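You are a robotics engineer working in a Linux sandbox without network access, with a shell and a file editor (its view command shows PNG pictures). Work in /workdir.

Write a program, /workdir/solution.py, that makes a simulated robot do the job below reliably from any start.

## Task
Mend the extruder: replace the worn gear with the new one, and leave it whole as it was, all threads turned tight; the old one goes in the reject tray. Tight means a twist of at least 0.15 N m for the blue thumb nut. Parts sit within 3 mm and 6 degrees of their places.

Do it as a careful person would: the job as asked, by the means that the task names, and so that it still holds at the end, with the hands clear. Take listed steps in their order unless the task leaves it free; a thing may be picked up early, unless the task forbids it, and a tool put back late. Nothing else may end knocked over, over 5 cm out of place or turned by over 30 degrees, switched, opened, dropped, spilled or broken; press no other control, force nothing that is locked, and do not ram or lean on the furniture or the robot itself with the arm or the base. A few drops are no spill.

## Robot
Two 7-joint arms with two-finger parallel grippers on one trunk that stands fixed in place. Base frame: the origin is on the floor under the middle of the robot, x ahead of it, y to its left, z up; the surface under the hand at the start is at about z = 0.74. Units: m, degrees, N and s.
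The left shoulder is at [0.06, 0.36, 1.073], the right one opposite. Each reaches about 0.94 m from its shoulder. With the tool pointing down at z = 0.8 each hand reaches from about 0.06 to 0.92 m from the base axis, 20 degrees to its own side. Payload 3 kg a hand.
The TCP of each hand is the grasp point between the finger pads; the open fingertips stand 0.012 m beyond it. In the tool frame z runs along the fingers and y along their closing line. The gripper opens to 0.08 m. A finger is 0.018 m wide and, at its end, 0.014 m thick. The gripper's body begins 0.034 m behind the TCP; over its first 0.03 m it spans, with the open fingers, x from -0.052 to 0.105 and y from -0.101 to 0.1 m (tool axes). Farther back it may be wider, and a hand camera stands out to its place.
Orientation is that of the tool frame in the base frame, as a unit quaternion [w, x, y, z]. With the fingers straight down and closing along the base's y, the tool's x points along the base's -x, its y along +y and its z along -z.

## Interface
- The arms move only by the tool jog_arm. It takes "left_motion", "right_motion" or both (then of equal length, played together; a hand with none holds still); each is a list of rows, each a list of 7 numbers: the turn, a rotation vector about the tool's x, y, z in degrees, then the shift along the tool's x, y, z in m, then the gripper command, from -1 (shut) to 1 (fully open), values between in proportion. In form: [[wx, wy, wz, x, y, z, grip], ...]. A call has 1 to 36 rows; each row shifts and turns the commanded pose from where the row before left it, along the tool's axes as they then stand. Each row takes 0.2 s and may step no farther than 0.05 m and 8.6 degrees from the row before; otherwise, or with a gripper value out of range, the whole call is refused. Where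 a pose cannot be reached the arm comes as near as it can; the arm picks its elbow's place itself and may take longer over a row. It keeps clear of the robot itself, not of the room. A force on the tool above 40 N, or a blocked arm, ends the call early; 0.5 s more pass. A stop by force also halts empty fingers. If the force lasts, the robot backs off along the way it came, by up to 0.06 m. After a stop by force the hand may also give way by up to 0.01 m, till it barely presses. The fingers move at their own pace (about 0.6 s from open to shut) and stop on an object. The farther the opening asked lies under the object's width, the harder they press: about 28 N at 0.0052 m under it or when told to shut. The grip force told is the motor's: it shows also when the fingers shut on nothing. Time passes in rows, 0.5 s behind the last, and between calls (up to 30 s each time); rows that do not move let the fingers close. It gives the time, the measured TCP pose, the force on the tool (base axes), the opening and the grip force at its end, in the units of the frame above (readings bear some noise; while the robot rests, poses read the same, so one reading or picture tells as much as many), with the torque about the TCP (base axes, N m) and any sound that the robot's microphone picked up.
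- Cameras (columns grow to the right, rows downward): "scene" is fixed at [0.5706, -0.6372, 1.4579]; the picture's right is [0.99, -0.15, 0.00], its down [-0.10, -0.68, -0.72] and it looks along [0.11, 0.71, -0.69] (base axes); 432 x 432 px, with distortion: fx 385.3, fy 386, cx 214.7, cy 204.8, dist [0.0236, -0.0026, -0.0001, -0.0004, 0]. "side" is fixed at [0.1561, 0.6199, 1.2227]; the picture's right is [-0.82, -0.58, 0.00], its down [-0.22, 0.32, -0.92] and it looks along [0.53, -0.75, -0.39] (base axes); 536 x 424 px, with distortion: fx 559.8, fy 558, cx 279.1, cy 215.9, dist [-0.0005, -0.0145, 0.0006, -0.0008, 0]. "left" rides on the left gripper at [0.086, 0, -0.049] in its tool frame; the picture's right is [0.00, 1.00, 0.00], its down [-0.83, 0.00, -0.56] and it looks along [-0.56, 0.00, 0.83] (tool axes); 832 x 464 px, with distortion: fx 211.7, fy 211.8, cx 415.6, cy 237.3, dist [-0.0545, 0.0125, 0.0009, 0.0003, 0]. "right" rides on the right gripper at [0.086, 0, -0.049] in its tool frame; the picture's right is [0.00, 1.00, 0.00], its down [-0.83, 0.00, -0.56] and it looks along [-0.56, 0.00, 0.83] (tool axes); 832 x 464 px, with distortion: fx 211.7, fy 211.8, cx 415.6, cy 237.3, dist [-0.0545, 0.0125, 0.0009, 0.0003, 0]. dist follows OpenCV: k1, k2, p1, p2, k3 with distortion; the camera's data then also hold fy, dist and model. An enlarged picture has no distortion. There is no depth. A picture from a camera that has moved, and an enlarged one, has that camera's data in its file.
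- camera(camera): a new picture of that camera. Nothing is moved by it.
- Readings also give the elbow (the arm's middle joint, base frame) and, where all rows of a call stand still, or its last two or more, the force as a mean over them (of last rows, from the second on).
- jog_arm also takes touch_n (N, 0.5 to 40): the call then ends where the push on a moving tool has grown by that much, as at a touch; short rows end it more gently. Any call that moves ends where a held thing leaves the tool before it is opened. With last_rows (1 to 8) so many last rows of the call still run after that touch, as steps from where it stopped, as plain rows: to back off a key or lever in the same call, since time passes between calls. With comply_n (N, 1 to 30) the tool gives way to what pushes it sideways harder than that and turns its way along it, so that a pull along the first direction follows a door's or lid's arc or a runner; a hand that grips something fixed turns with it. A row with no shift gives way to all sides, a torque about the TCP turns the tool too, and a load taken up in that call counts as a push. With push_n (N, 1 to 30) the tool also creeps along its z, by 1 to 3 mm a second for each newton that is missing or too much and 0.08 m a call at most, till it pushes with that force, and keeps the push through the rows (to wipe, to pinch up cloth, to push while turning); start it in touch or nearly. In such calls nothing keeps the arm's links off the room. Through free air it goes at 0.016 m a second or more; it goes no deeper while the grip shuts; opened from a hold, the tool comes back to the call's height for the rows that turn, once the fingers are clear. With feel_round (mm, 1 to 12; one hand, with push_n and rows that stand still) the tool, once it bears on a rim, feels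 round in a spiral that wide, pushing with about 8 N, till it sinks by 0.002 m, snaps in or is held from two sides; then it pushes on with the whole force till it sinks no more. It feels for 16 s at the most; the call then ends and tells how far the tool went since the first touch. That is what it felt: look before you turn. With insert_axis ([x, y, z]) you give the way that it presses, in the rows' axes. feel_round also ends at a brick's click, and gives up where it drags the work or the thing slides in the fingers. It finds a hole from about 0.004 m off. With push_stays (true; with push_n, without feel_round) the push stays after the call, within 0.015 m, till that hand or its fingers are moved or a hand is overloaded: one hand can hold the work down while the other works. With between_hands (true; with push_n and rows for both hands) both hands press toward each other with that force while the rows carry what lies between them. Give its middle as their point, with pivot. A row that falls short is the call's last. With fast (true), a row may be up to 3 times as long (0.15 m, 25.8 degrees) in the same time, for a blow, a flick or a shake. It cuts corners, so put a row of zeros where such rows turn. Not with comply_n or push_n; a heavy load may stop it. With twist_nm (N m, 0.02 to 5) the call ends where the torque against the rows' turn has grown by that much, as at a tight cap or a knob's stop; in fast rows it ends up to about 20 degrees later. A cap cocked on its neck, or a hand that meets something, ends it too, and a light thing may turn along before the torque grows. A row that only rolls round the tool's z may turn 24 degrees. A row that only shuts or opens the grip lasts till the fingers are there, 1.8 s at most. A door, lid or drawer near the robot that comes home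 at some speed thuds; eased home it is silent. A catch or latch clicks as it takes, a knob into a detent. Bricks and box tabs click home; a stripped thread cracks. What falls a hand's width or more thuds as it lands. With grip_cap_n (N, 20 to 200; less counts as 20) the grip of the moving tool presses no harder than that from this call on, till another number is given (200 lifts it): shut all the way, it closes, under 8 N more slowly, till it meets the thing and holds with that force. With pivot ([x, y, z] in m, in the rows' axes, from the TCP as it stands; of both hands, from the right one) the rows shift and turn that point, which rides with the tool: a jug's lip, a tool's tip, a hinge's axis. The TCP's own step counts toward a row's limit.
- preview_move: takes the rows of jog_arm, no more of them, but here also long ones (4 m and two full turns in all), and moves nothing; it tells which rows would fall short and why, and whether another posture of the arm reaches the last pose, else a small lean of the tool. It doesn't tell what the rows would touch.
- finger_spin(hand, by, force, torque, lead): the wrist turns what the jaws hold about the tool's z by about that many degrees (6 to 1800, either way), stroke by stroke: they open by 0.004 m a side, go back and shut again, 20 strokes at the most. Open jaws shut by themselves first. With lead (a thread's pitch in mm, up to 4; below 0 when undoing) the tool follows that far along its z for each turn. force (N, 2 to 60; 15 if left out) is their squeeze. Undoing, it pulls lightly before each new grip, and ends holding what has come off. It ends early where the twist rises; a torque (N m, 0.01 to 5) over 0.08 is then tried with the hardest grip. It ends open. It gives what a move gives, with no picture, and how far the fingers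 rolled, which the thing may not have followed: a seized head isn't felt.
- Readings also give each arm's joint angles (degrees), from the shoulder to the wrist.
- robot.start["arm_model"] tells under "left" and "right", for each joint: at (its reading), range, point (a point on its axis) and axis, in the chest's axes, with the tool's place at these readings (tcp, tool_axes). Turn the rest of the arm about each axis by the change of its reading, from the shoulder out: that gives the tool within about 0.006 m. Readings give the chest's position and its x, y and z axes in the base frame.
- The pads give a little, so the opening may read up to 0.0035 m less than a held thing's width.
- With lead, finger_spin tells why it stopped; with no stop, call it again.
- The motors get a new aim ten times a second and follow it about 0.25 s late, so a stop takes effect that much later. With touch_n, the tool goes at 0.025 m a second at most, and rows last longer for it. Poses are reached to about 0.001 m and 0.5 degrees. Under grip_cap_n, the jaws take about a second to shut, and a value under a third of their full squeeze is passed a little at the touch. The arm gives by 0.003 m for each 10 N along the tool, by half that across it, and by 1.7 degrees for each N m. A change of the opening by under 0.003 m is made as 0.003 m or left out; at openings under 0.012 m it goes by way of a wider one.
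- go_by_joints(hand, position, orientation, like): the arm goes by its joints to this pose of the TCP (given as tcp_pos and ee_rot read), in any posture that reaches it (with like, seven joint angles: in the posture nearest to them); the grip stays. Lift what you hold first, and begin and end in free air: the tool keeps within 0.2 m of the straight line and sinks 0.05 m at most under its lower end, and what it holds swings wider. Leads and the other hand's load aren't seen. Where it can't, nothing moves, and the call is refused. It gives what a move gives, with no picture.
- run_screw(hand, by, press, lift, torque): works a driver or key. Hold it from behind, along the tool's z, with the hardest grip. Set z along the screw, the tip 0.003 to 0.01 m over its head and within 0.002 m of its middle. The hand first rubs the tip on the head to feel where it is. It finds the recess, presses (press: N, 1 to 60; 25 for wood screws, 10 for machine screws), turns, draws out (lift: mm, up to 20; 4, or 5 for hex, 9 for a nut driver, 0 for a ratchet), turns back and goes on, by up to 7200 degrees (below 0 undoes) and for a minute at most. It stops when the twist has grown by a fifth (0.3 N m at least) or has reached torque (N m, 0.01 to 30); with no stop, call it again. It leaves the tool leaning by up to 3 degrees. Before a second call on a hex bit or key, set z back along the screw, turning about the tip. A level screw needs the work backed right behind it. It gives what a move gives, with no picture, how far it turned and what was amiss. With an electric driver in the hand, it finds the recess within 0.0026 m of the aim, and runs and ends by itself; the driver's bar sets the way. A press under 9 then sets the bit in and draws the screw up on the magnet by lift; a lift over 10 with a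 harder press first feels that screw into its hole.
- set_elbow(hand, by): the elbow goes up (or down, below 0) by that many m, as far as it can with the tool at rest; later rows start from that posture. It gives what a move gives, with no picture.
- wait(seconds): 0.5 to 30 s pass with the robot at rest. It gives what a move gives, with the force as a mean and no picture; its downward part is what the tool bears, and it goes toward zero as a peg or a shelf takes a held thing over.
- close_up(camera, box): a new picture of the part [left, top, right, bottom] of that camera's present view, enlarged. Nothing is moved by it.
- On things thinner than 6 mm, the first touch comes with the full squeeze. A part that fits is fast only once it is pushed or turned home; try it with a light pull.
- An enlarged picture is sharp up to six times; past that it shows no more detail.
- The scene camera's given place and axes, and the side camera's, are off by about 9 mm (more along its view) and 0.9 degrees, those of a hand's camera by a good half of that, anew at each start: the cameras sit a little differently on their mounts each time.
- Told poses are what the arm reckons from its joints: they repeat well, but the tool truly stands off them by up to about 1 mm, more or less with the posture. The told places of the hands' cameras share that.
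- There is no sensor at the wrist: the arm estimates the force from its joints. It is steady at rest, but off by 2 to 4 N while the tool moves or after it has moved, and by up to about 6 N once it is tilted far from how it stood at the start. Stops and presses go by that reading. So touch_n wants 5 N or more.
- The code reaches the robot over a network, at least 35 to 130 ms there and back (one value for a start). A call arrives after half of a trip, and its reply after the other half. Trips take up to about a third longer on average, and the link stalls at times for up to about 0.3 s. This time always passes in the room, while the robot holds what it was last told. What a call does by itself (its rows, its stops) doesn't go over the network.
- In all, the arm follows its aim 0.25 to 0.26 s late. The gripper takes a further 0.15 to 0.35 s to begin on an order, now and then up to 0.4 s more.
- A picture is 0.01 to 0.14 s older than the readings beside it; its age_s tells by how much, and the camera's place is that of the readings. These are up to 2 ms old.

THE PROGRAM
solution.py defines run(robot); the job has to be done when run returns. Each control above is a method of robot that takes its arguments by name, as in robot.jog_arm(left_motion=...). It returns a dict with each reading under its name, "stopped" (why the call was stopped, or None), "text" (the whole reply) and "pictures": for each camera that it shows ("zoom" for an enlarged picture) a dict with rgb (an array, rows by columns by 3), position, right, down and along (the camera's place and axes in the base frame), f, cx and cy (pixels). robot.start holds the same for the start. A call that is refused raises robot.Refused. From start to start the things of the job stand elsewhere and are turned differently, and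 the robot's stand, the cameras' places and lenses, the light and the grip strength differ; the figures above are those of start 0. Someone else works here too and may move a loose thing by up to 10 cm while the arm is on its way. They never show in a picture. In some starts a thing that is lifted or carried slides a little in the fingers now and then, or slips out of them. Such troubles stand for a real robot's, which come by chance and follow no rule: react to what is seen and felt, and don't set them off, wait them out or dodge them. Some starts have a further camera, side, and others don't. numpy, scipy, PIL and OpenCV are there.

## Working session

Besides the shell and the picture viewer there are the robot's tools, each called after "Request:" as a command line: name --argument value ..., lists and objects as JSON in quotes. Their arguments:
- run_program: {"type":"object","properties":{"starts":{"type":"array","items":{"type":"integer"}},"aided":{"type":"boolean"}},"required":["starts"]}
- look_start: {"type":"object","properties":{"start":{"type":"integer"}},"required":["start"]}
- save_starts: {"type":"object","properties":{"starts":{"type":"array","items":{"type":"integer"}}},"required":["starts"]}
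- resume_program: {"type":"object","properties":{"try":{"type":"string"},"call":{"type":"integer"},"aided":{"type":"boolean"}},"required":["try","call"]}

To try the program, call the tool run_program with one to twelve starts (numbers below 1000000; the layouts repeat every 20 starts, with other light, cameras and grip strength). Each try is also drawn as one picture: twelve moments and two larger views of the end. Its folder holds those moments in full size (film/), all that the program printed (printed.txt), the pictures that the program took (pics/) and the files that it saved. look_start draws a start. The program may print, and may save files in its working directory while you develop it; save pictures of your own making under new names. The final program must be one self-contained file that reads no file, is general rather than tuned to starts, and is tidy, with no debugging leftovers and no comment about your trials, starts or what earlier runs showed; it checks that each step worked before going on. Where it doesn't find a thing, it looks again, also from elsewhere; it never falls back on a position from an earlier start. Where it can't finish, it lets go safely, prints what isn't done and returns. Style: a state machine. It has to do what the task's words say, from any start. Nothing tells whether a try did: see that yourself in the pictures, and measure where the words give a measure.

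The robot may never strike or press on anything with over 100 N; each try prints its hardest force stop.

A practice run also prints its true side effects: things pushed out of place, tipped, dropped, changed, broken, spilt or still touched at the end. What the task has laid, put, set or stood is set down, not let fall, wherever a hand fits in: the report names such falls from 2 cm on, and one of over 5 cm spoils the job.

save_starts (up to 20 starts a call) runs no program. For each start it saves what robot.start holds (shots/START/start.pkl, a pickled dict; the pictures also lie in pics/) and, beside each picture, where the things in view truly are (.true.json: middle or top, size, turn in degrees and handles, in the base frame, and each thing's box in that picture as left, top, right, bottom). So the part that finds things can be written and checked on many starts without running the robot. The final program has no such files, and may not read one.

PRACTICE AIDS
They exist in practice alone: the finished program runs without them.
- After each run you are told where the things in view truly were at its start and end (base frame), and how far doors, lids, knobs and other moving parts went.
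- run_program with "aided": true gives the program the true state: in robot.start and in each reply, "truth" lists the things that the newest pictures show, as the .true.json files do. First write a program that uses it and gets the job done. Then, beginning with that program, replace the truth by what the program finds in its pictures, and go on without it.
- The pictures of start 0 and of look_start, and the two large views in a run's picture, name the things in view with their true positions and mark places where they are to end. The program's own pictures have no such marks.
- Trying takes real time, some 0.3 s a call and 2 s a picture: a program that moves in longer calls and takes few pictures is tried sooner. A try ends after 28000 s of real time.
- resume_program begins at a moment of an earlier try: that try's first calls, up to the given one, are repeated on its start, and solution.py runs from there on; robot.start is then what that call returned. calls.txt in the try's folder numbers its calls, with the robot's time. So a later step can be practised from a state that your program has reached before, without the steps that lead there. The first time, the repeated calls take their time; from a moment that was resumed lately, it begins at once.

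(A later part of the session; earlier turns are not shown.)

```bash
cd /workdir && sed -n 1,400p src/4_job.py
```

```text
# ---------------------------------------------------------------- the job

class State(Enum):
    SURVEY = auto()    # find the extruder, the board, the tray and the new gear
    NEXT = auto()      # choose the next move and the hand for it
    TAKE_OFF = auto()  # take a part off the extruder
    PICK_UP = auto()   # take up a loose part
    SEARCH = auto()    # look for a part that is not where it was
    PARK = auto()      # set the held part down on the board
    REJECT = auto()    # set the held part down in the tray
    FIT = auto()       # put the held part on its pin and make it fast
    RECOVER = auto()   # get clear after a mishap
    INSPECT = auto()   # look the finished work over
    LEAVE = auto()     # let go and take the hands away
    END = auto()


CARRYING = 0.127  # the height over the board of the lowest point of a travelling hand and its load
VIEWING, OVERVIEW, RESTING = 0.155, 0.21, 0.35  # heights of the TCP over the board
HOVER = 0.045  # the hand stops this far over a grip to look

LEAD = 1 * MM / 360  # of the studs' thread, for each degree
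FLUTE = 30
STROKE = 240
STROKE_YAWS = (-190, 50)
TIGHT = 0.15
ATTEMPTS = 10
# The support from which an outline counts as seen: where seeing is hard, as a rule, and among look-alike edges.
FAIR, GOOD, SURE = 0.45, 0.6, 0.73


class Job:
    def __init__(self, robot):
        self.robot = robot
        self.bench = bench = Bench()
        self.left = Hand(robot, 'left', (-200, 70), -90, (0, -90, 90))
        self.right = Hand(robot, 'right', (-170, 100), 90, (0, -60, -120))
        self.hand = self.left
        over_gear = bench.fitted[1:]
        self.moves = [(part, State.PARK) for part in reversed(over_gear)] + [(bench.worn_gear, State.REJECT)]
        self.moves += [(part, State.FIT) for part in [bench.new_gear] + over_gear]
        self.attempts = 0
        self.failed_holds, self.moved_aside = [], []
        self.problem = None

    @property
    def part(self):
        return self.moves[0][0]

    @property
    def goal(self):
        return self.moves[0][1]

    def run(self):
        handlers = {state: getattr(self, state.name.lower()) for state in State if state is not State.END}
        state = State.SURVEY
        while state is not State.END:
            try:
                state = handlers[state]()
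            except Mishap as mishap:
                print(f'{state.name}: {mishap}')
                self.problem, self.attempts = mishap, self.attempts + 1
                state = State.RECOVER if self.attempts < ATTEMPTS else State.LEAVE
            except GiveUp as reason:
                self.problem, state = reason, State.LEAVE

    # ------------------------------------------------------------ states

    def survey(self):
        bench, hand = self.bench, self.left
        self.rest(self.right)
        for x, y in ((0.54, 0.05), (0.44, 0.05), (0.54, 0.25), (0.54, -0.1)):
            self.travel(upright((x, y, bench.level + RESTING), 0))
            view = hand.look()
            if self.recognise_extruder(view):
                break
        else:
            raise GiveUp('the extruder was not found')
        self.find_board(view)
        self.find_tray(view, bench.board.pose, 0.36)
        bench.new_gear.local = pose((0, 0.2, 0)) @ bench.extruder.pose  # where the search for it begins
        self.look_for(bench.new_gear)
        self.scan_board()
        return State.NEXT

    def next(self):
        if not self.moves:
            return State.INSPECT
        hand = self.right if self.goal is State.REJECT else self.left
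        if hand is not self.hand:
            self.rest(self.hand)
            self.hand = hand
        if hand.contorted:
            self.rest(hand)
            hand.straighten()
        if not hand.calibrated and not self.calibrate():
            raise Mishap(f'the {hand.side} camera does not show the extruder')
        if not self.part.known:
            return State.SEARCH
        if self.goal is State.REJECT and self.bench.is_in_tray(self.part) and self.attempts > ATTEMPTS / 2:
            print(f'NEXT: the {self.part.name} is left as it lies in the tray')
            return self.finish_move()
        return State.TAKE_OFF if self.part.carrier is self.bench.extruder else State.PICK_UP

    def take_off(self):
        part, hand = self.part, self.hand
        self.travel(self.station(), part.clear_opening)
        self.find_extruder()
        if not self.see_on_pin(part):
            part.lose()
            raise Mishap(f'the {part.name} is not on the extruder')
        hold = raised(self.aligned(part.pose, part), part.hold)
        self.travel(self.above(hold))
        self.close_on(part, hold)
        if part.fixing == 'thread':
            self.unscrew(part)
        elif part.fixing == 'push fit':
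            self.pull_off(part)
        self.take(part)
        self.lift()
        return self.goal

    def pick_up(self):
        part, hand = self.part, self.hand
        hold = self.plan_grip(part)
        if self.make_way(part, hold):
            return State.NEXT
        try:
            for looks in range(4):
                if hold is None:
                    raise Mishap(f'the {part.name} lies where the hand does not fit')
                hover = backed(hold, HOVER)
                if looks and hand.is_at(hover, 0.015, 10):
                    break
                self.travel(self.above(hover), part.clear_opening)
                hand.approach(hover)
                if not self.see_loose(part):
                    raise Mishap(f'the {part.name} is not where it was')
                hold = self.plan_grip(part, hold)
            else:
                raise Mishap(f'the {part.name} does not stay put')
            self.close_on(part, hold)
        except Mishap:
            self.failed_holds += [] if hold is None else [hold]
            part.lose()
            raise
        self.take(part)
        self.back_off()
        self.lift()
        return self.use_of_load()

    def search(self):
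        self.look_for(self.part)
        return State.NEXT

    def park(self):
        part, hand, bench = self.part, self.hand, self.bench
        for _ in range(5):
            self.check_grip(part)
            hold = bench.parking_pose(part, hand, self.failed_holds)
            if hold is None:
                self.scan_board()
                continue
            try:
                if self.has_room(part, hold):
                    self.set_down(part, hold)
                    break
            except Mishap:
                self.failed_holds += [hold] if hand.load else []
                raise
        else:
            raise Mishap(f'there is no bare place for the {part.name}')
        if tilt(part.pose) > 15:
            raise Mishap(f'the {part.name} does not stand upright yet')
        return self.finish_move() if self.goal is State.PARK else State.NEXT

    def reject(self):
        part, hand, bench = self.part, self.hand, self.bench
        self.check_grip(part)
        last = bench.tray.pose if bench.tray.known else pose((0, -0.2, 0)) @ bench.extruder.pose
        for offset in ((0, 0), (0, -0.08), (-0.08, 0), (0, 0.1)):
            self.travel(upright(last[:3, 3] + [*offset, OVERVIEW], hand.home_yaw))
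            if self.find_tray(hand.look(), last, 0.15):
                break
        else:
            raise GiveUp('the tray was not found')
        middle = bench.tray.pose
        hold = part.release_pose(part.local, middle[:3, 3] + [0, 0, TRAY_FLOOR], hand.home_yaw, 0)
        self.travel(self.above(hold))
        hand.approach(raised(hold, HOVER + 0.015))
        if not self.find_tray(hand.look(), middle, 0) or apart(bench.tray.pose, middle) > 0.01:
            raise Mishap('the tray is not where it was')
        self.set_down(part, hold)
        if not bench.is_in_tray(part):
            raise Mishap(f'the {part.name} is not in the tray')
        return self.finish_move()

    def fit(self):
        part, hand, bench = self.part, self.hand, self.bench
        self.travel(self.station() if part.round else pose((-0.06, 0, 0)) @ self.above(self.station()))
        self.find_extruder()
        if not self.check_grip(part) or not part.sits_well():
            print(f'FIT: the {part.name} sits badly in the fingers and is taken up anew')
            self.attempts += 1
            return State.PARK if self.attempts < ATTEMPTS else State.LEAVE
        self.travel(self.above(self.hold_on_pin(part, 0)))
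        start = self.hold_on_pin(part, part.entry + 3 * MM)
        hand.approach(start)
        hand.reach(start)
        if part.fixing == 'thread':
            self.start_thread(part)
            self.tighten(part)
        else:
            self.slide_on(part)
        if part.fixing == 'push fit':
            self.press_home(part)
        self.let_go(part, bench.extruder)
        self.travel(self.station())
        self.find_extruder()
        if not self.see_on_pin(part) or not self.is_seated(part):
            raise Mishap(f'the {part.name} is not in its place')
        return self.finish_move()

    def recover(self):
        hand = self.hand
        if hand.load:
            self.lift()
            return State.PARK if self.goal is State.FIT and self.attempts % 2 == 0 else self.use_of_load()
        hand.grip(max(hand.asked, hand.opening + 0.012))
        self.back_off()
        self.rise(self.bench.level + VIEWING)
        self.robot.wait(seconds=1)
        return State.NEXT if self.bench.board.known else State.SURVEY

    def inspect(self):
        bench = self.bench
        self.travel(self.station(), Hand.WIDE_OPEN)
        self.find_extruder()
        for part in (bench.cover, *bench.nuts, bench.wheel):
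            if not self.see_on_pin(part) or not self.is_seated(part):
                raise GiveUp(f'the {part.name} is not in its place')
        self.problem = None
        return State.LEAVE

    def leave(self):
        for hand in (self.hand, self.left, self.right):
            self.hand = hand
            try:
                if hand.load:
                    self.put_away(hand.load)
                hand.grip(max(hand.asked, hand.opening + 0.012))
                self.rest(hand)
            except Mishap as mishap:
                print(f'LEAVE: {mishap}')
        if self.problem is None:
            print('Done: the new gear is in, the extruder is whole and the worn gear is in the reject tray.')
        else:
            left = ', '.join(f'{goal.name.lower()} the {part.name}' for part, goal in self.moves)
            print(f'Not done: {self.problem}. Still to do: {left or "mend that"}.')
        return State.END

    def finish_move(self):
        self.moves.pop(0)
        self.attempts, self.failed_holds = 0, []
        return State.NEXT

    def use_of_load(self):
        """A part that is held at a slant has to be stood up before it is fitted."""
        return State.PARK if self.goal is State.FIT and tilt(self.part.local) > 10 else self.goal

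    # ------------------------------------------------------------ getting about

    def above(self, at):
        """The same pose of the hand at the height for carrying."""
        bottom, load = hand_bulk(Hand.WIDE_OPEN).bottom(at), self.hand.load
        if load:
            bottom = min(bottom, load.shape.bottom(at @ load.local))
        return raised(at, self.bench.level + CARRYING - bottom)

    def station(self, turn=0):
        """The pose over the shaft from which the hand sees the whole extruder."""
        at = self.bench.extruder.pose
        return upright(at[:3, 3] + [0, 0, VIEWING], wrap(heading(at), self.hand.home_yaw, 180) + turn)

    def aligned(self, at, part):
        """The upright pose that the part's outline shares with this one and that is nearest to its usual one."""
        usual = heading(self.station()) + heading(part.seat)
        return upright(at[:3, 3], wrap(heading(at), usual, part.period))

    def hold_on_pin(self, part, height):
        """The hand's pose that puts the held part this far over its seat."""
        seat = self.aligned(self.bench.extruder.pose @ part.seat, part)
        local = part.local if part.fixing != 'thread' else pose(part.local[:3, 3])
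        return raised(seat, height) @ inverse(local)

    def rise(self, height):
        hand = self.hand
        if hand.position[2] < height - 3 * MM:
            hand.go(raised(hand.pose, height - hand.position[2]), 0.012)

    def back_off(self):
        """A hand that leans low down leaves along its fingers."""
        hand = self.hand
        if tilt(hand.pose) > 5 and hand.position[2] < self.bench.level + CARRYING:
            hand.feel(backed(hand.pose, HOVER), 9)

    def travel(self, target, opening=None):
        """Go to a high pose without passing under it or under the height for carrying."""
        hand = self.hand
        self.rise(min(target[2, 3], self.above(hand.pose)[2, 3]))
        if opening and not hand.load:
            hand.asked = opening
        hand.go(target)

    def rest(self, hand):
        working, self.hand = self.hand, hand
        height = self.bench.level + RESTING
        with suppress(OutOfReach):
            self.rise(height - 0.1)
        self.travel(upright((0.45, -0.4 * np.sign(hand.home_yaw), height), heading(hand.pose)))
        self.hand = working

    def hover_over(self, point, height, ahead, turn):
        """Have a point below the hand and so far ahead of it, as nearly as the arm and the board's far edge allow."""
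        hand, bench = self.hand, self.bench
        at = hand.within_reach(upright((*point[:2], bench.level + height), hand.home_yaw + turn) @ pose((-ahead, 0, 0)))
        self.travel(pose((-bench.overhang(at), 0, 0)) @ at, Hand.WIDE_OPEN)

    def look_down_on(self, point, turn=0):
        self.hover_over(point, OVERVIEW, -0.02, turn)
        return self.hand.look(point + square(0.12, 0.12), 0)

    # ------------------------------------------------------------ seeing

    def recognise_extruder(self, view):
        """Look for the wheel, then for the rest of the extruder under it, and confirm that from close by."""
        bench = self.bench
        ahead = pose((*(view.hand_pose[:2, 3] + [0.08, 0]), bench.level + bench.wheel.seat[2, 3]))
        guesses = [search(view, bench.assembly_members(),
                          [upright((*wheel[:2, 3], bench.level), yaw) for yaw in range(-180, 0, 10)],
                          square(6 * MM, 3 * MM), 4 * MM)[0]
                   for _, wheel in search_around(view, WHEEL, [ahead], 0.3, 3 * MM)[:5]]
        score, guess = max(guesses, key=lambda item: item[0])
        if score < 0.5:
            return False
        bench.extruder.put(guess)
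        bench.extruder.known = self.calibrate()
        return bench.extruder.known

    def calibrate(self):
        """Find the camera's true place on the hand from the fingers and from the extruder seen from three sides."""
        hand, bench = self.hand, self.bench
        members = bench.assembly_members()
        self.travel(self.station(), Hand.WIDE_OPEN)
        own = hand.look(apply(hand.pose, hand_outline(0.08).points), 0.02)
        around = steps(16 * MM, 2 * MM)
        _, fingers = search(own, own.fingers, [own.hand_pose], grid(around, around, around), 2 * MM)[0]
        hand.mount = inverse(fingers) @ own.camera
        views = [hand.look(bench.extruder.corners(), 0.025)]
        starts = [bench.extruder.pose @ upright((0, 0, z), yaw) for z in steps(0.015, 0.005) for yaw in steps(9, 3)]
        bench.extruder.put(search(views[0], members, starts, square(0.021, 3 * MM), 3 * MM)[0][1])

        def layout(x):
            mount, at = nudged(hand.mount, x[:6]), nudged(bench.extruder.pose, x[6:])
            placed = [(shape, at @ local) for shape, local in members]
            return [own.arrange(own.fingers, own.hand_pose, [], own.hand_pose @ mount)] + [
                view.arrange(*item, [p for p in placed if p is not item], view.hand_pose @ mount)
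                for view in views for item in placed]

        for turn in hand.turns:
            if turn:
                self.travel(self.station(turn))
                views.append(hand.look(bench.extruder.corners()))
            x, supports = adjust(layout, [4 * MM] * 3 + [0.7] * 3 + [4 * MM] * 3 + [0, 0, 3], 3.5 * MM)
            hand.mount = nudged(hand.mount, x[:6])
            bench.extruder.put(nudged(bench.extruder.pose, x[6:]))
        hand.calibrated = min(supports[0], np.mean(supports[1:])) > GOOD
        return hand.calibrated

    def find_board(self, view):
        bench = self.bench
        starts = [bench.extruder.pose @ upright((0, 0, 0), yaw) for yaw in steps(9, 1.5)]
        _, guess = search(view, BOARD_OUTLINE, starts, square(0.1, 4 * MM), 4 * MM)[0]
        bench.board.put(refine([view], BOARD_OUTLINE, guess, bench.placed(), [5 * MM, 5 * MM, 0, 0, 0, 2], 6 * MM)[0])

    def scan_board(self):
        """Note where there is room to set parts down."""
        for y in (0.28, 0.18):
            self.bench.note_clutter(self.look_down_on(self.bench.extruder.position + [0, y, 0]))

    def find_tray(self, view, near, radius):
        bench = self.bench
        starts = [upright((*near[:2, 3], bench.level), yaw) for yaw in range(0, 180, 12)]
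        others = bench.placed(bench.tray, *[part for part in bench.parts if bench.is_in_tray(part)])
        guesses = [at for _, at in search_around(view, TRAY_OUTLINE, starts, radius, 5 * MM)
                   if EXTRUDER.distance(apply(inverse(bench.extruder.pose), at[None, :3, 3]))[0] > 0.03]
        fits = [refine([view], TRAY_OUTLINE, at, others, [5 * MM, 5 * MM, 0, 0, 0, 10], 6 * MM) for at in guesses[:4]]
        at, support = max(fits, key=lambda item: item[1], default=(None, 0))
```

```bash
cd /workdir && sed -n 400,770p src/4_job.py
```

```text
        at, support = max(fits, key=lambda item: item[1], default=(None, 0))
        if support > FAIR:
            bench.tray.put(at)
        return support > FAIR

    def find_extruder(self):
        """Bring the extruder's pose up to date: it stands loose on the board."""
        hand, bench = self.hand, self.bench
        extruder, others = bench.extruder, bench.placed(*bench.assembly())
        for shift, turn in ((0.005, 4), (0.03, 24), (0.12, 24)):
            view = hand.look(extruder.corners(), shift)
            pitch = min(shift / 4, 4 * MM)
            starts = [extruder.pose @ upright((0, 0, 0), yaw) for yaw in steps(turn, 2 if turn < 10 else 4)]
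            _, guess = search(view, bench.assembly_members(), starts, square(shift, pitch), pitch, others)[0]
            on_it = [(part.shape, guess @ part.local) for part in bench.assembly()[1:]]
            at, support = refine([view], EXTRUDER, guess, others + on_it, [2 * MM, 2 * MM, 0.3 * MM, 0, 0, 2])
            if support > GOOD:
                extruder.put(at)
                return
        raise Mishap('the extruder is not where it was')

    def see_on_pin(self, part):
        """Whether the part is on its pin, at whatever height; if so, note where."""
        bench = self.bench
        seat, others = bench.extruder.pose @ part.seat, bench.placed(part)
        starts = [raised(seat, z) for z in np.arange(-1 * MM, part.entry + 1 * MM, 1 * MM)]
        view = self.hand.look(np.concatenate([apply(at, part.shape.corners) for at in (seat, starts[-1])]), 0.005)
        _, guess = search(view, part.shape, starts, np.zeros((1, 3)), 1.5 * MM, others)[0]
        spread = [0.4 * MM, 0.4 * MM, 2 * MM, 1, 1, 0 if part.round else 1]
        at, support = max((refine([view], part.shape, start, others, spread, 1.5 * MM) for start in (seat, guess)),
                          key=lambda fit: fit[1])
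        if support > SURE:
            part.put(at, bench.extruder)
        return support > SURE

    def is_seated(self, part):
        return apart(part.local, part.seat) < (1.8 if part.round else 2.5) * MM and tilt(part.local) < 3

    def see_loose(self, part):
        """Whether a loose part is still about where it was; if so, note where, and what is round it."""
        bench = self.bench
        view = self.hand.look(part.corners(), 0.022)
        others, play = bench.placed(part), 2 * part.has_heading(part.pose)
        starts = [turned(part.pose, (0, 0, yaw)) for yaw in steps(3 * play, 2)]
        _, guess = search(view, part.shape, starts, square(0.012, 1.2 * MM), 1.2 * MM, others)[0]
        spread = [2 * MM, 2 * MM, 0.3 * MM, 0, 0, play]
        at, support = max((refine([view], part.shape, start, others, spread) for start in (part.pose, guess)),
                          key=lambda fit: fit[1] - 10 * apart(fit[0], part.pose))
        found = support > (GOOD if tilt(at) < 15 else FAIR)
        if found:
            part.put(at)
            bench.note_clutter(view)
        return found

    def look_for(self, part):
        """Look for a part on its pin if it last was near that, and all over the bench; then from other sides."""
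        bench = self.bench
        for turn in self.hand.turns:
            if np.linalg.norm((part.position - bench.extruder.position)[:2]) < 0.08:
                self.travel(self.station(turn), Hand.WIDE_OPEN)
                self.find_extruder()
                if self.see_on_pin(part):
                    return
            for place in bench.places_to_search(part):
                with suppress(OutOfReach):
                    if any(self.size_up(part, at, turn) for at in self.spot(part, place, turn)):
                        return
        raise GiveUp(f'the {part.name} was not found')

    def spot(self, part, place, turn):
        """The few poses round a place, and at its level, at which something looks like the part."""
        view, guesses = self.look_down_on(place, turn), []
        starts = [part.resting(pose(place) @ way, place[2]) for way in part.ways_to_lie(on_edge=not part.flat)]
        for score, at in search_around(view, part.shape, starts, 0.12, 2.5 * MM):
            if score < FAIR or len(guesses) == 3:
                break
            if all(apart(at, other) > 0.015 for other in guesses) and not part.is_off_colour(view, at) \
                    and self.bench.could_lie(part, raised(at, 8 * MM)):
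                guesses.append(at)
        return guesses

    def size_up(self, part, guess, turn=0):
        """Whether a loose part is near a pose, seen from above and at a slant; if so, note just how it lies."""
        hand, bench = self.hand, self.bench

        def view_of(at, ahead, turn):
            self.hover_over(at[:3, 3], VIEWING, ahead, turn)
            return hand.look(apply(at, part.shape.corners), 0.025)

        from_above = view_of(guess, -0.06, turn)
        at, support = bench.locate([from_above, view_of(guess, 0.07, turn)], part, guess[:3, 3])
        if support > FAIR and part.is_on_edge(at):
            facing = wrap(azimuth(at[:3, 2]), np.mean(hand.yaws), 180) - hand.home_yaw
            at, support = bench.locate([from_above, view_of(at, 0.07, facing)], part, at[:3, 3])
        if support < GOOD:
            return False
        part.put(at)
        for other in bench.loose(part):
            if gap(part.shape, at, other.shape, other.pose) < 0.01 and not self.see_loose(other):
                other.lose()
        bench.note_clutter(from_above)
        return True

    def has_room(self, part, hold):
        """Bring the held part over the place for setting it down, and tell whether that is still bare."""
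        hand, bench = self.hand, self.bench
        corners = apply(hold @ part.local, part.shape.corners)
        if part.round:
            self.travel(self.above(hold))
            hand.approach(raised(hold, HOVER))
            bench.note_clutter(hand.look(corners, 0.045))
        else:
            self.travel(pose((-0.085, 0, 0)) @ self.above(hold))  # from here the part does not hide its place
            bench.note_clutter(hand.look(corners, 0.045))
            self.travel(self.above(hold))
        needed = bench.footprint(part, hold @ part.local, hold, 3 * MM)
        return bench.bare[needed].all() and bench.clearance(part, hold) > 3 * MM

    def check_grip(self, part):
        """Whether the part can be made out in the fingers; if so, note how it sits there."""
        hand = self.hand
        view = hand.look(part.corners(), 0.008)
        starts = [leaned(part.pose, angle) for angle in steps(18, 3)]
        spread = [2 * MM, 0.3 * MM, 1.5 * MM, 0.7, 3, 0 if part.round else 1]
        at, support = refine([view], part.shape, part.pose, [], spread, 1.5 * MM, hand.pose)
        for way in ((0.55, 0, 0.85), (0, 0, 1), (1, 0, 0)):  # across the line of sight, down, sideways
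            shifts = np.outer(steps(9 * MM, 0.5 * MM), hand.pose[:3, :3] @ way)
            _, guess = search(view, part.shape, starts, shifts, 1 * MM)[0]
            slid, slid_support = refine([view], part.shape, guess, [], spread, 1.5 * MM, hand.pose)
            if slid_support > support + 0.1:
                at, support = slid, slid_support
        if support > FAIR:
            part.put(at, hand)
        return support > FAIR

    # ------------------------------------------------------------ handling

    def plan_grip(self, part, planned=None):
        """The least awkward way to hold a loose part that keeps the hand clear of other things, if there is one."""
        bench = self.bench
        options = [(makeshift + self.awkwardness(part, hold, planned), hold) for hold, makeshift in part.ways_to_hold()
                   if self.hand.can_turn_to(heading(hold))]
        least, best = np.inf, None
        for cost, hold in sorted(options, key=lambda option: option[0]):
            if cost >= least:
                break
            if gap(part.room, hold, BOARD, bench.board.pose) < 0 or bench.clearance(part, hold) < 0.8 * MM:
                continue
            cost += 4e4 * max(0, 0.005 - bench.clearance(part, raised(hold, 3 * MM)))
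            cost += 30 * min(bench.cluttered[bench.under(part.room, hold, 0.002)].sum(), 10)
            if cost < least:
                least, best = cost, hold
        return best

    def make_way(self, part, hold):
        """Where a part is hard to take, plan first to move a loose one beside it. Tells whether it came to that."""
        bench = self.bench
        if hold is None or len(self.failed_holds) > 1:
            gaps = {other: gap(part.shape, part.pose, other.shape, other.pose) for other in bench.loose(part)
                    if self.moved_aside.count(other) < 2 and not bench.is_in_tray(other)}
            for other in sorted(gaps, key=gaps.get):
                if gaps[other] < 0.03 and self.plan_grip(other) is not None:
                    print(f'PICK_UP: the {other.name} is in the way and is moved first')
                    self.moves.insert(0, (other, State.PARK))
                    self.moved_aside.append(other)
                    part.berth = 0.035
                    self.attempts, self.failed_holds = 0, []
                    return True
        return False

    def awkwardness(self, part, hold, planned):
        """What speaks against a hold, counted in degrees of turn from the usual one."""
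        turn = wrap(heading(hold) - heading(self.station()) - heading(part.seat))
        local = part.in_fingers(hold)
        slant_left = 0 if self.goal is State.REJECT else tilt(pose(turn=(0, righting_lean(local), 0)) @ local)
        failures = sum(is_near(hold, failed, 0.015, 10) for failed in self.failed_holds)
        change_of_plan = planned is not None and not is_near(hold, planned, 0.015, 10)
        overhang = max(0, self.bench.overhang(hold) - 0.025)
        return abs(turn) + 20 * tilt(hold) + 40 * slant_left + 500 * (failures + change_of_plan) + 1e4 * overhang

    def close_on(self, part, hold):
        hand = self.hand
        over = backed(hold, 0.02 + part.entry * (part.carrier is self.bench.extruder) * 0.5)
        hand.approach(over)
        hand.reach(over, 0.6 * MM)
        hand.approach(hold)
        hand.reach(hold, 0.5 * MM)
        hand.close_on(part)

    def take(self, part):
        """From now on the part rides with the hand."""
        hand = self.hand
        part.carrier, part.local, part.berth, hand.load = hand, part.in_fingers(hand.pose), BERTH, part

    def lift(self):
        """Lift the held part to the height for carrying, without dragging along what it may hang on."""
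        hand, high = self.hand, self.above(self.hand.pose)
        if hand.position[2] < high[2, 3] - 3 * MM and hand.feel(high, 9):
            part = hand.load
            self.let_go(part, None)
            part.lose()
            raise Mishap(f'the {part.name} is stuck')

    def let_go(self, part, carrier):
        hand = self.hand
        if hand.load:
            part.put(part.pose, carrier)
        hand.load = None
        hand.grip(part.clear_opening)

    def set_down(self, part, hold):
        """Lower the part till it stands, let go, and see that it stays there.

        A part that the hand can't bring upright is let go just over the surface, to tip over onto a steady face.
        """
        hand = self.hand
        stands = tilt(hold @ part.local) < 5 and part.shape.bottom(hold @ part.local) < part.room.bottom(hold) + 2 * MM
        hand.approach(raised(hold, (12 if part.round else 20) * MM))
        if not hand.feel(raised(hold, (-8 if stands else 2) * MM), 5, hand.CREEP) and stands:
            raise Mishap(f'the {part.name} did not come to stand')
        self.let_go(part, None)
        part.put(self.bench.settled(part, part.pose))
        self.rise(hold[2, 3] + HOVER)
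        if not (stands and self.see_loose(part) or self.size_up(part, part.pose)):
            part.lose()
            raise Mishap(f'the {part.name} is not where it was set down')

    def put_away(self, part):
        """Set the held part down on a bare place or, for want of one, on whatever is under it."""
        hand = self.hand
        hold = self.bench.parking_pose(part, hand)
        if hold is not None:
            self.lift()
            self.travel(self.above(hold))
        hand.feel(raised(hand.pose, TABLE - hand.position[2]), 6, hand.CREEP)
        self.let_go(part, None)

    def height_over_seat(self, part):
        return part.pose[2, 3] - (self.bench.extruder.pose @ part.seat)[2, 3]

    def comes_up(self, distance):
        """Pull lightly, and once more if in doubt. Tells whether the hand follows freely; if not, ease off again."""
        hand = self.hand
        before = hand.position[2]
        for pulled in (distance, 2 * distance):
            hand.shift(distance)
            ease = hand.position[2] - before + hand.GIVE * hand.push
            if ease > 0.6 * pulled:
                return True
            if ease < 0:
                break
        hand.shift(-pulled)
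        return False

    def pull_off(self, part):
        hand = self.hand
        before = hand.position[2]
        hand.shift(0.014)
        if hand.position[2] - before < 0.011:
            raise Mishap(f'the {part.name} does not come off')
        part.put(raised(part.pose, hand.position[2] - before), self.bench.extruder)

    def regrip_nut(self, part, yaw):
        """Open, turn back to a yaw with the TCP over the nut, and shut again."""
        hand = self.hand
        hand.asked = part.width + 0.011
        hand.play([hand.row()] + hand.rolling(yaw - hand.yaw))
        hand.reach(upright(raised(part.pose, part.hold)[:3, 3], yaw), 1 * MM, 1.5)
        hand.close_on(part)

    def turn_nut(self, part, angle, **options):
        """Turn the held nut along its thread. Tells whether the twist stopped it."""
        hand, before = self.hand, self.hand.yaw
        height = self.height_over_seat(part)
        climb = np.clip(height + angle * LEAD, 0, part.entry) - height
        stopped = hand.play(hand.rolling(angle, climb), **options)
        part.put(raised(part.pose, climb * (hand.yaw - before) / angle), self.bench.extruder)
        if not hand.holds(part):
            raise Mishap(f'the fingers slipped off the {part.name}')
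        return stopped

    def unscrew(self, part):
        first = wrap(heading(self.station()), STROKE_YAWS[0], FLUTE)
        for _ in range(13):
            self.regrip_nut(part, first)
            self.turn_nut(part, STROKE)
            if self.height_over_seat(part) > part.entry - 1.5 * MM and self.comes_up(3 * MM):
                part.put(raised(self.hand.pose, -part.hold), self.bench.extruder)
                return
        raise Mishap(f'the {part.name} does not come off')

    def slide_on(self, part):
        """Lower the part over its pin, feeling round for the hole where it bears on the pin's top."""
        hand = self.hand
        slow = 10 * MM if part.fixing else 5 * MM
        for tries_left in (2, 1, 0):
            height = self.height_over_seat(part)
            if height < slow + 1 * MM or not hand.feel(raised(hand.pose, slow - height)):
                hand.feel(raised(hand.pose, -5 * MM - self.height_over_seat(part)), 6, hand.CREEP)
            if self.height_over_seat(part) < 7.5 * MM:
                return
            if tries_left:
                down = -(hand.pose @ TOOL)[2, :3]
                hand.play([hand.row()] * 4, push_n=10, feel_round=4, insert_axis=[float(v) for v in down])
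        raise Mishap(f'the {part.name} does not go on its pin')

    def press_home(self, part):
        hand = self.hand
        snapped = False
        for _ in range(10):
            hand.shift(-2 * MM)
            snapped = snapped or hand.heard('snap')
            if hand.push > 30 or snapped and hand.push > 18:
                break
        for _ in range(10):
            if hand.push < 3:
                break
            hand.shift(2 * MM)
        hand.load = None
        part.put(self.bench.extruder.pose @ part.seat, self.bench.extruder)
        if self.comes_up(2.5 * MM):
            self.take(part)
            raise Mishap(f'the {part.name} does not hold')

    def start_thread(self, part):
        """Set the nut on its stud, turn it a little, and try with a pull that the thread has caught."""
        hand, extruder = self.hand, self.bench.extruder
        touched = hand.feel(raised(hand.pose, -10 * MM), 5, hand.CREEP)
        if not touched or abs(self.height_over_seat(part) - part.entry) > 2.5 * MM:
            raise Mishap(f'the {part.name} does not sit on its stud')
        hand.play(hand.rolling(-STROKE / 2, -STROKE / 2 * LEAD, (*part.local[:2, 3], 0)))
        if self.comes_up(4.5 * MM):
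            raise Mishap(f'the thread of the {part.name} did not catch')
        hand.load = None
        part.put(raised(extruder.pose @ part.seat, part.entry - STROKE / 2 * LEAD), extruder)

    def tighten(self, part):
        """Run the nut down in long strokes, then turn it on in small steps till the twist has risen.

        Single readings of the twist are rough, so their mean is compared with that of the freely running nut.
        """
        hand = self.hand
        first = wrap(heading(self.station()), STROKE_YAWS[1], FLUTE)
        free = [hand.twist]
        for _ in range(12):
            self.regrip_nut(part, first)
            stroke = min(STROKE, FLUTE * (int(self.height_over_seat(part) / LEAD / FLUTE) - 3))
            if stroke > 0 and not self.turn_nut(part, -stroke, twist_nm=0.35):
                free.append(hand.twist)
                continue
            twists = []
            while hand.yaw > first - STROKE:
                self.turn_nut(part, -4)
                (free if stroke <= 0 and self.height_over_seat(part) > 50 * LEAD else twists).append(hand.twist)
                if len(twists) >= 10 and np.mean(twists[-10:]) - np.mean(free) >= TIGHT:
                    self.turn_nut(part, -5)  # for a margin
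                    return
        raise Mishap(f'the {part.name} does not come tight')


def run(robot):
    Job(robot).run()
```

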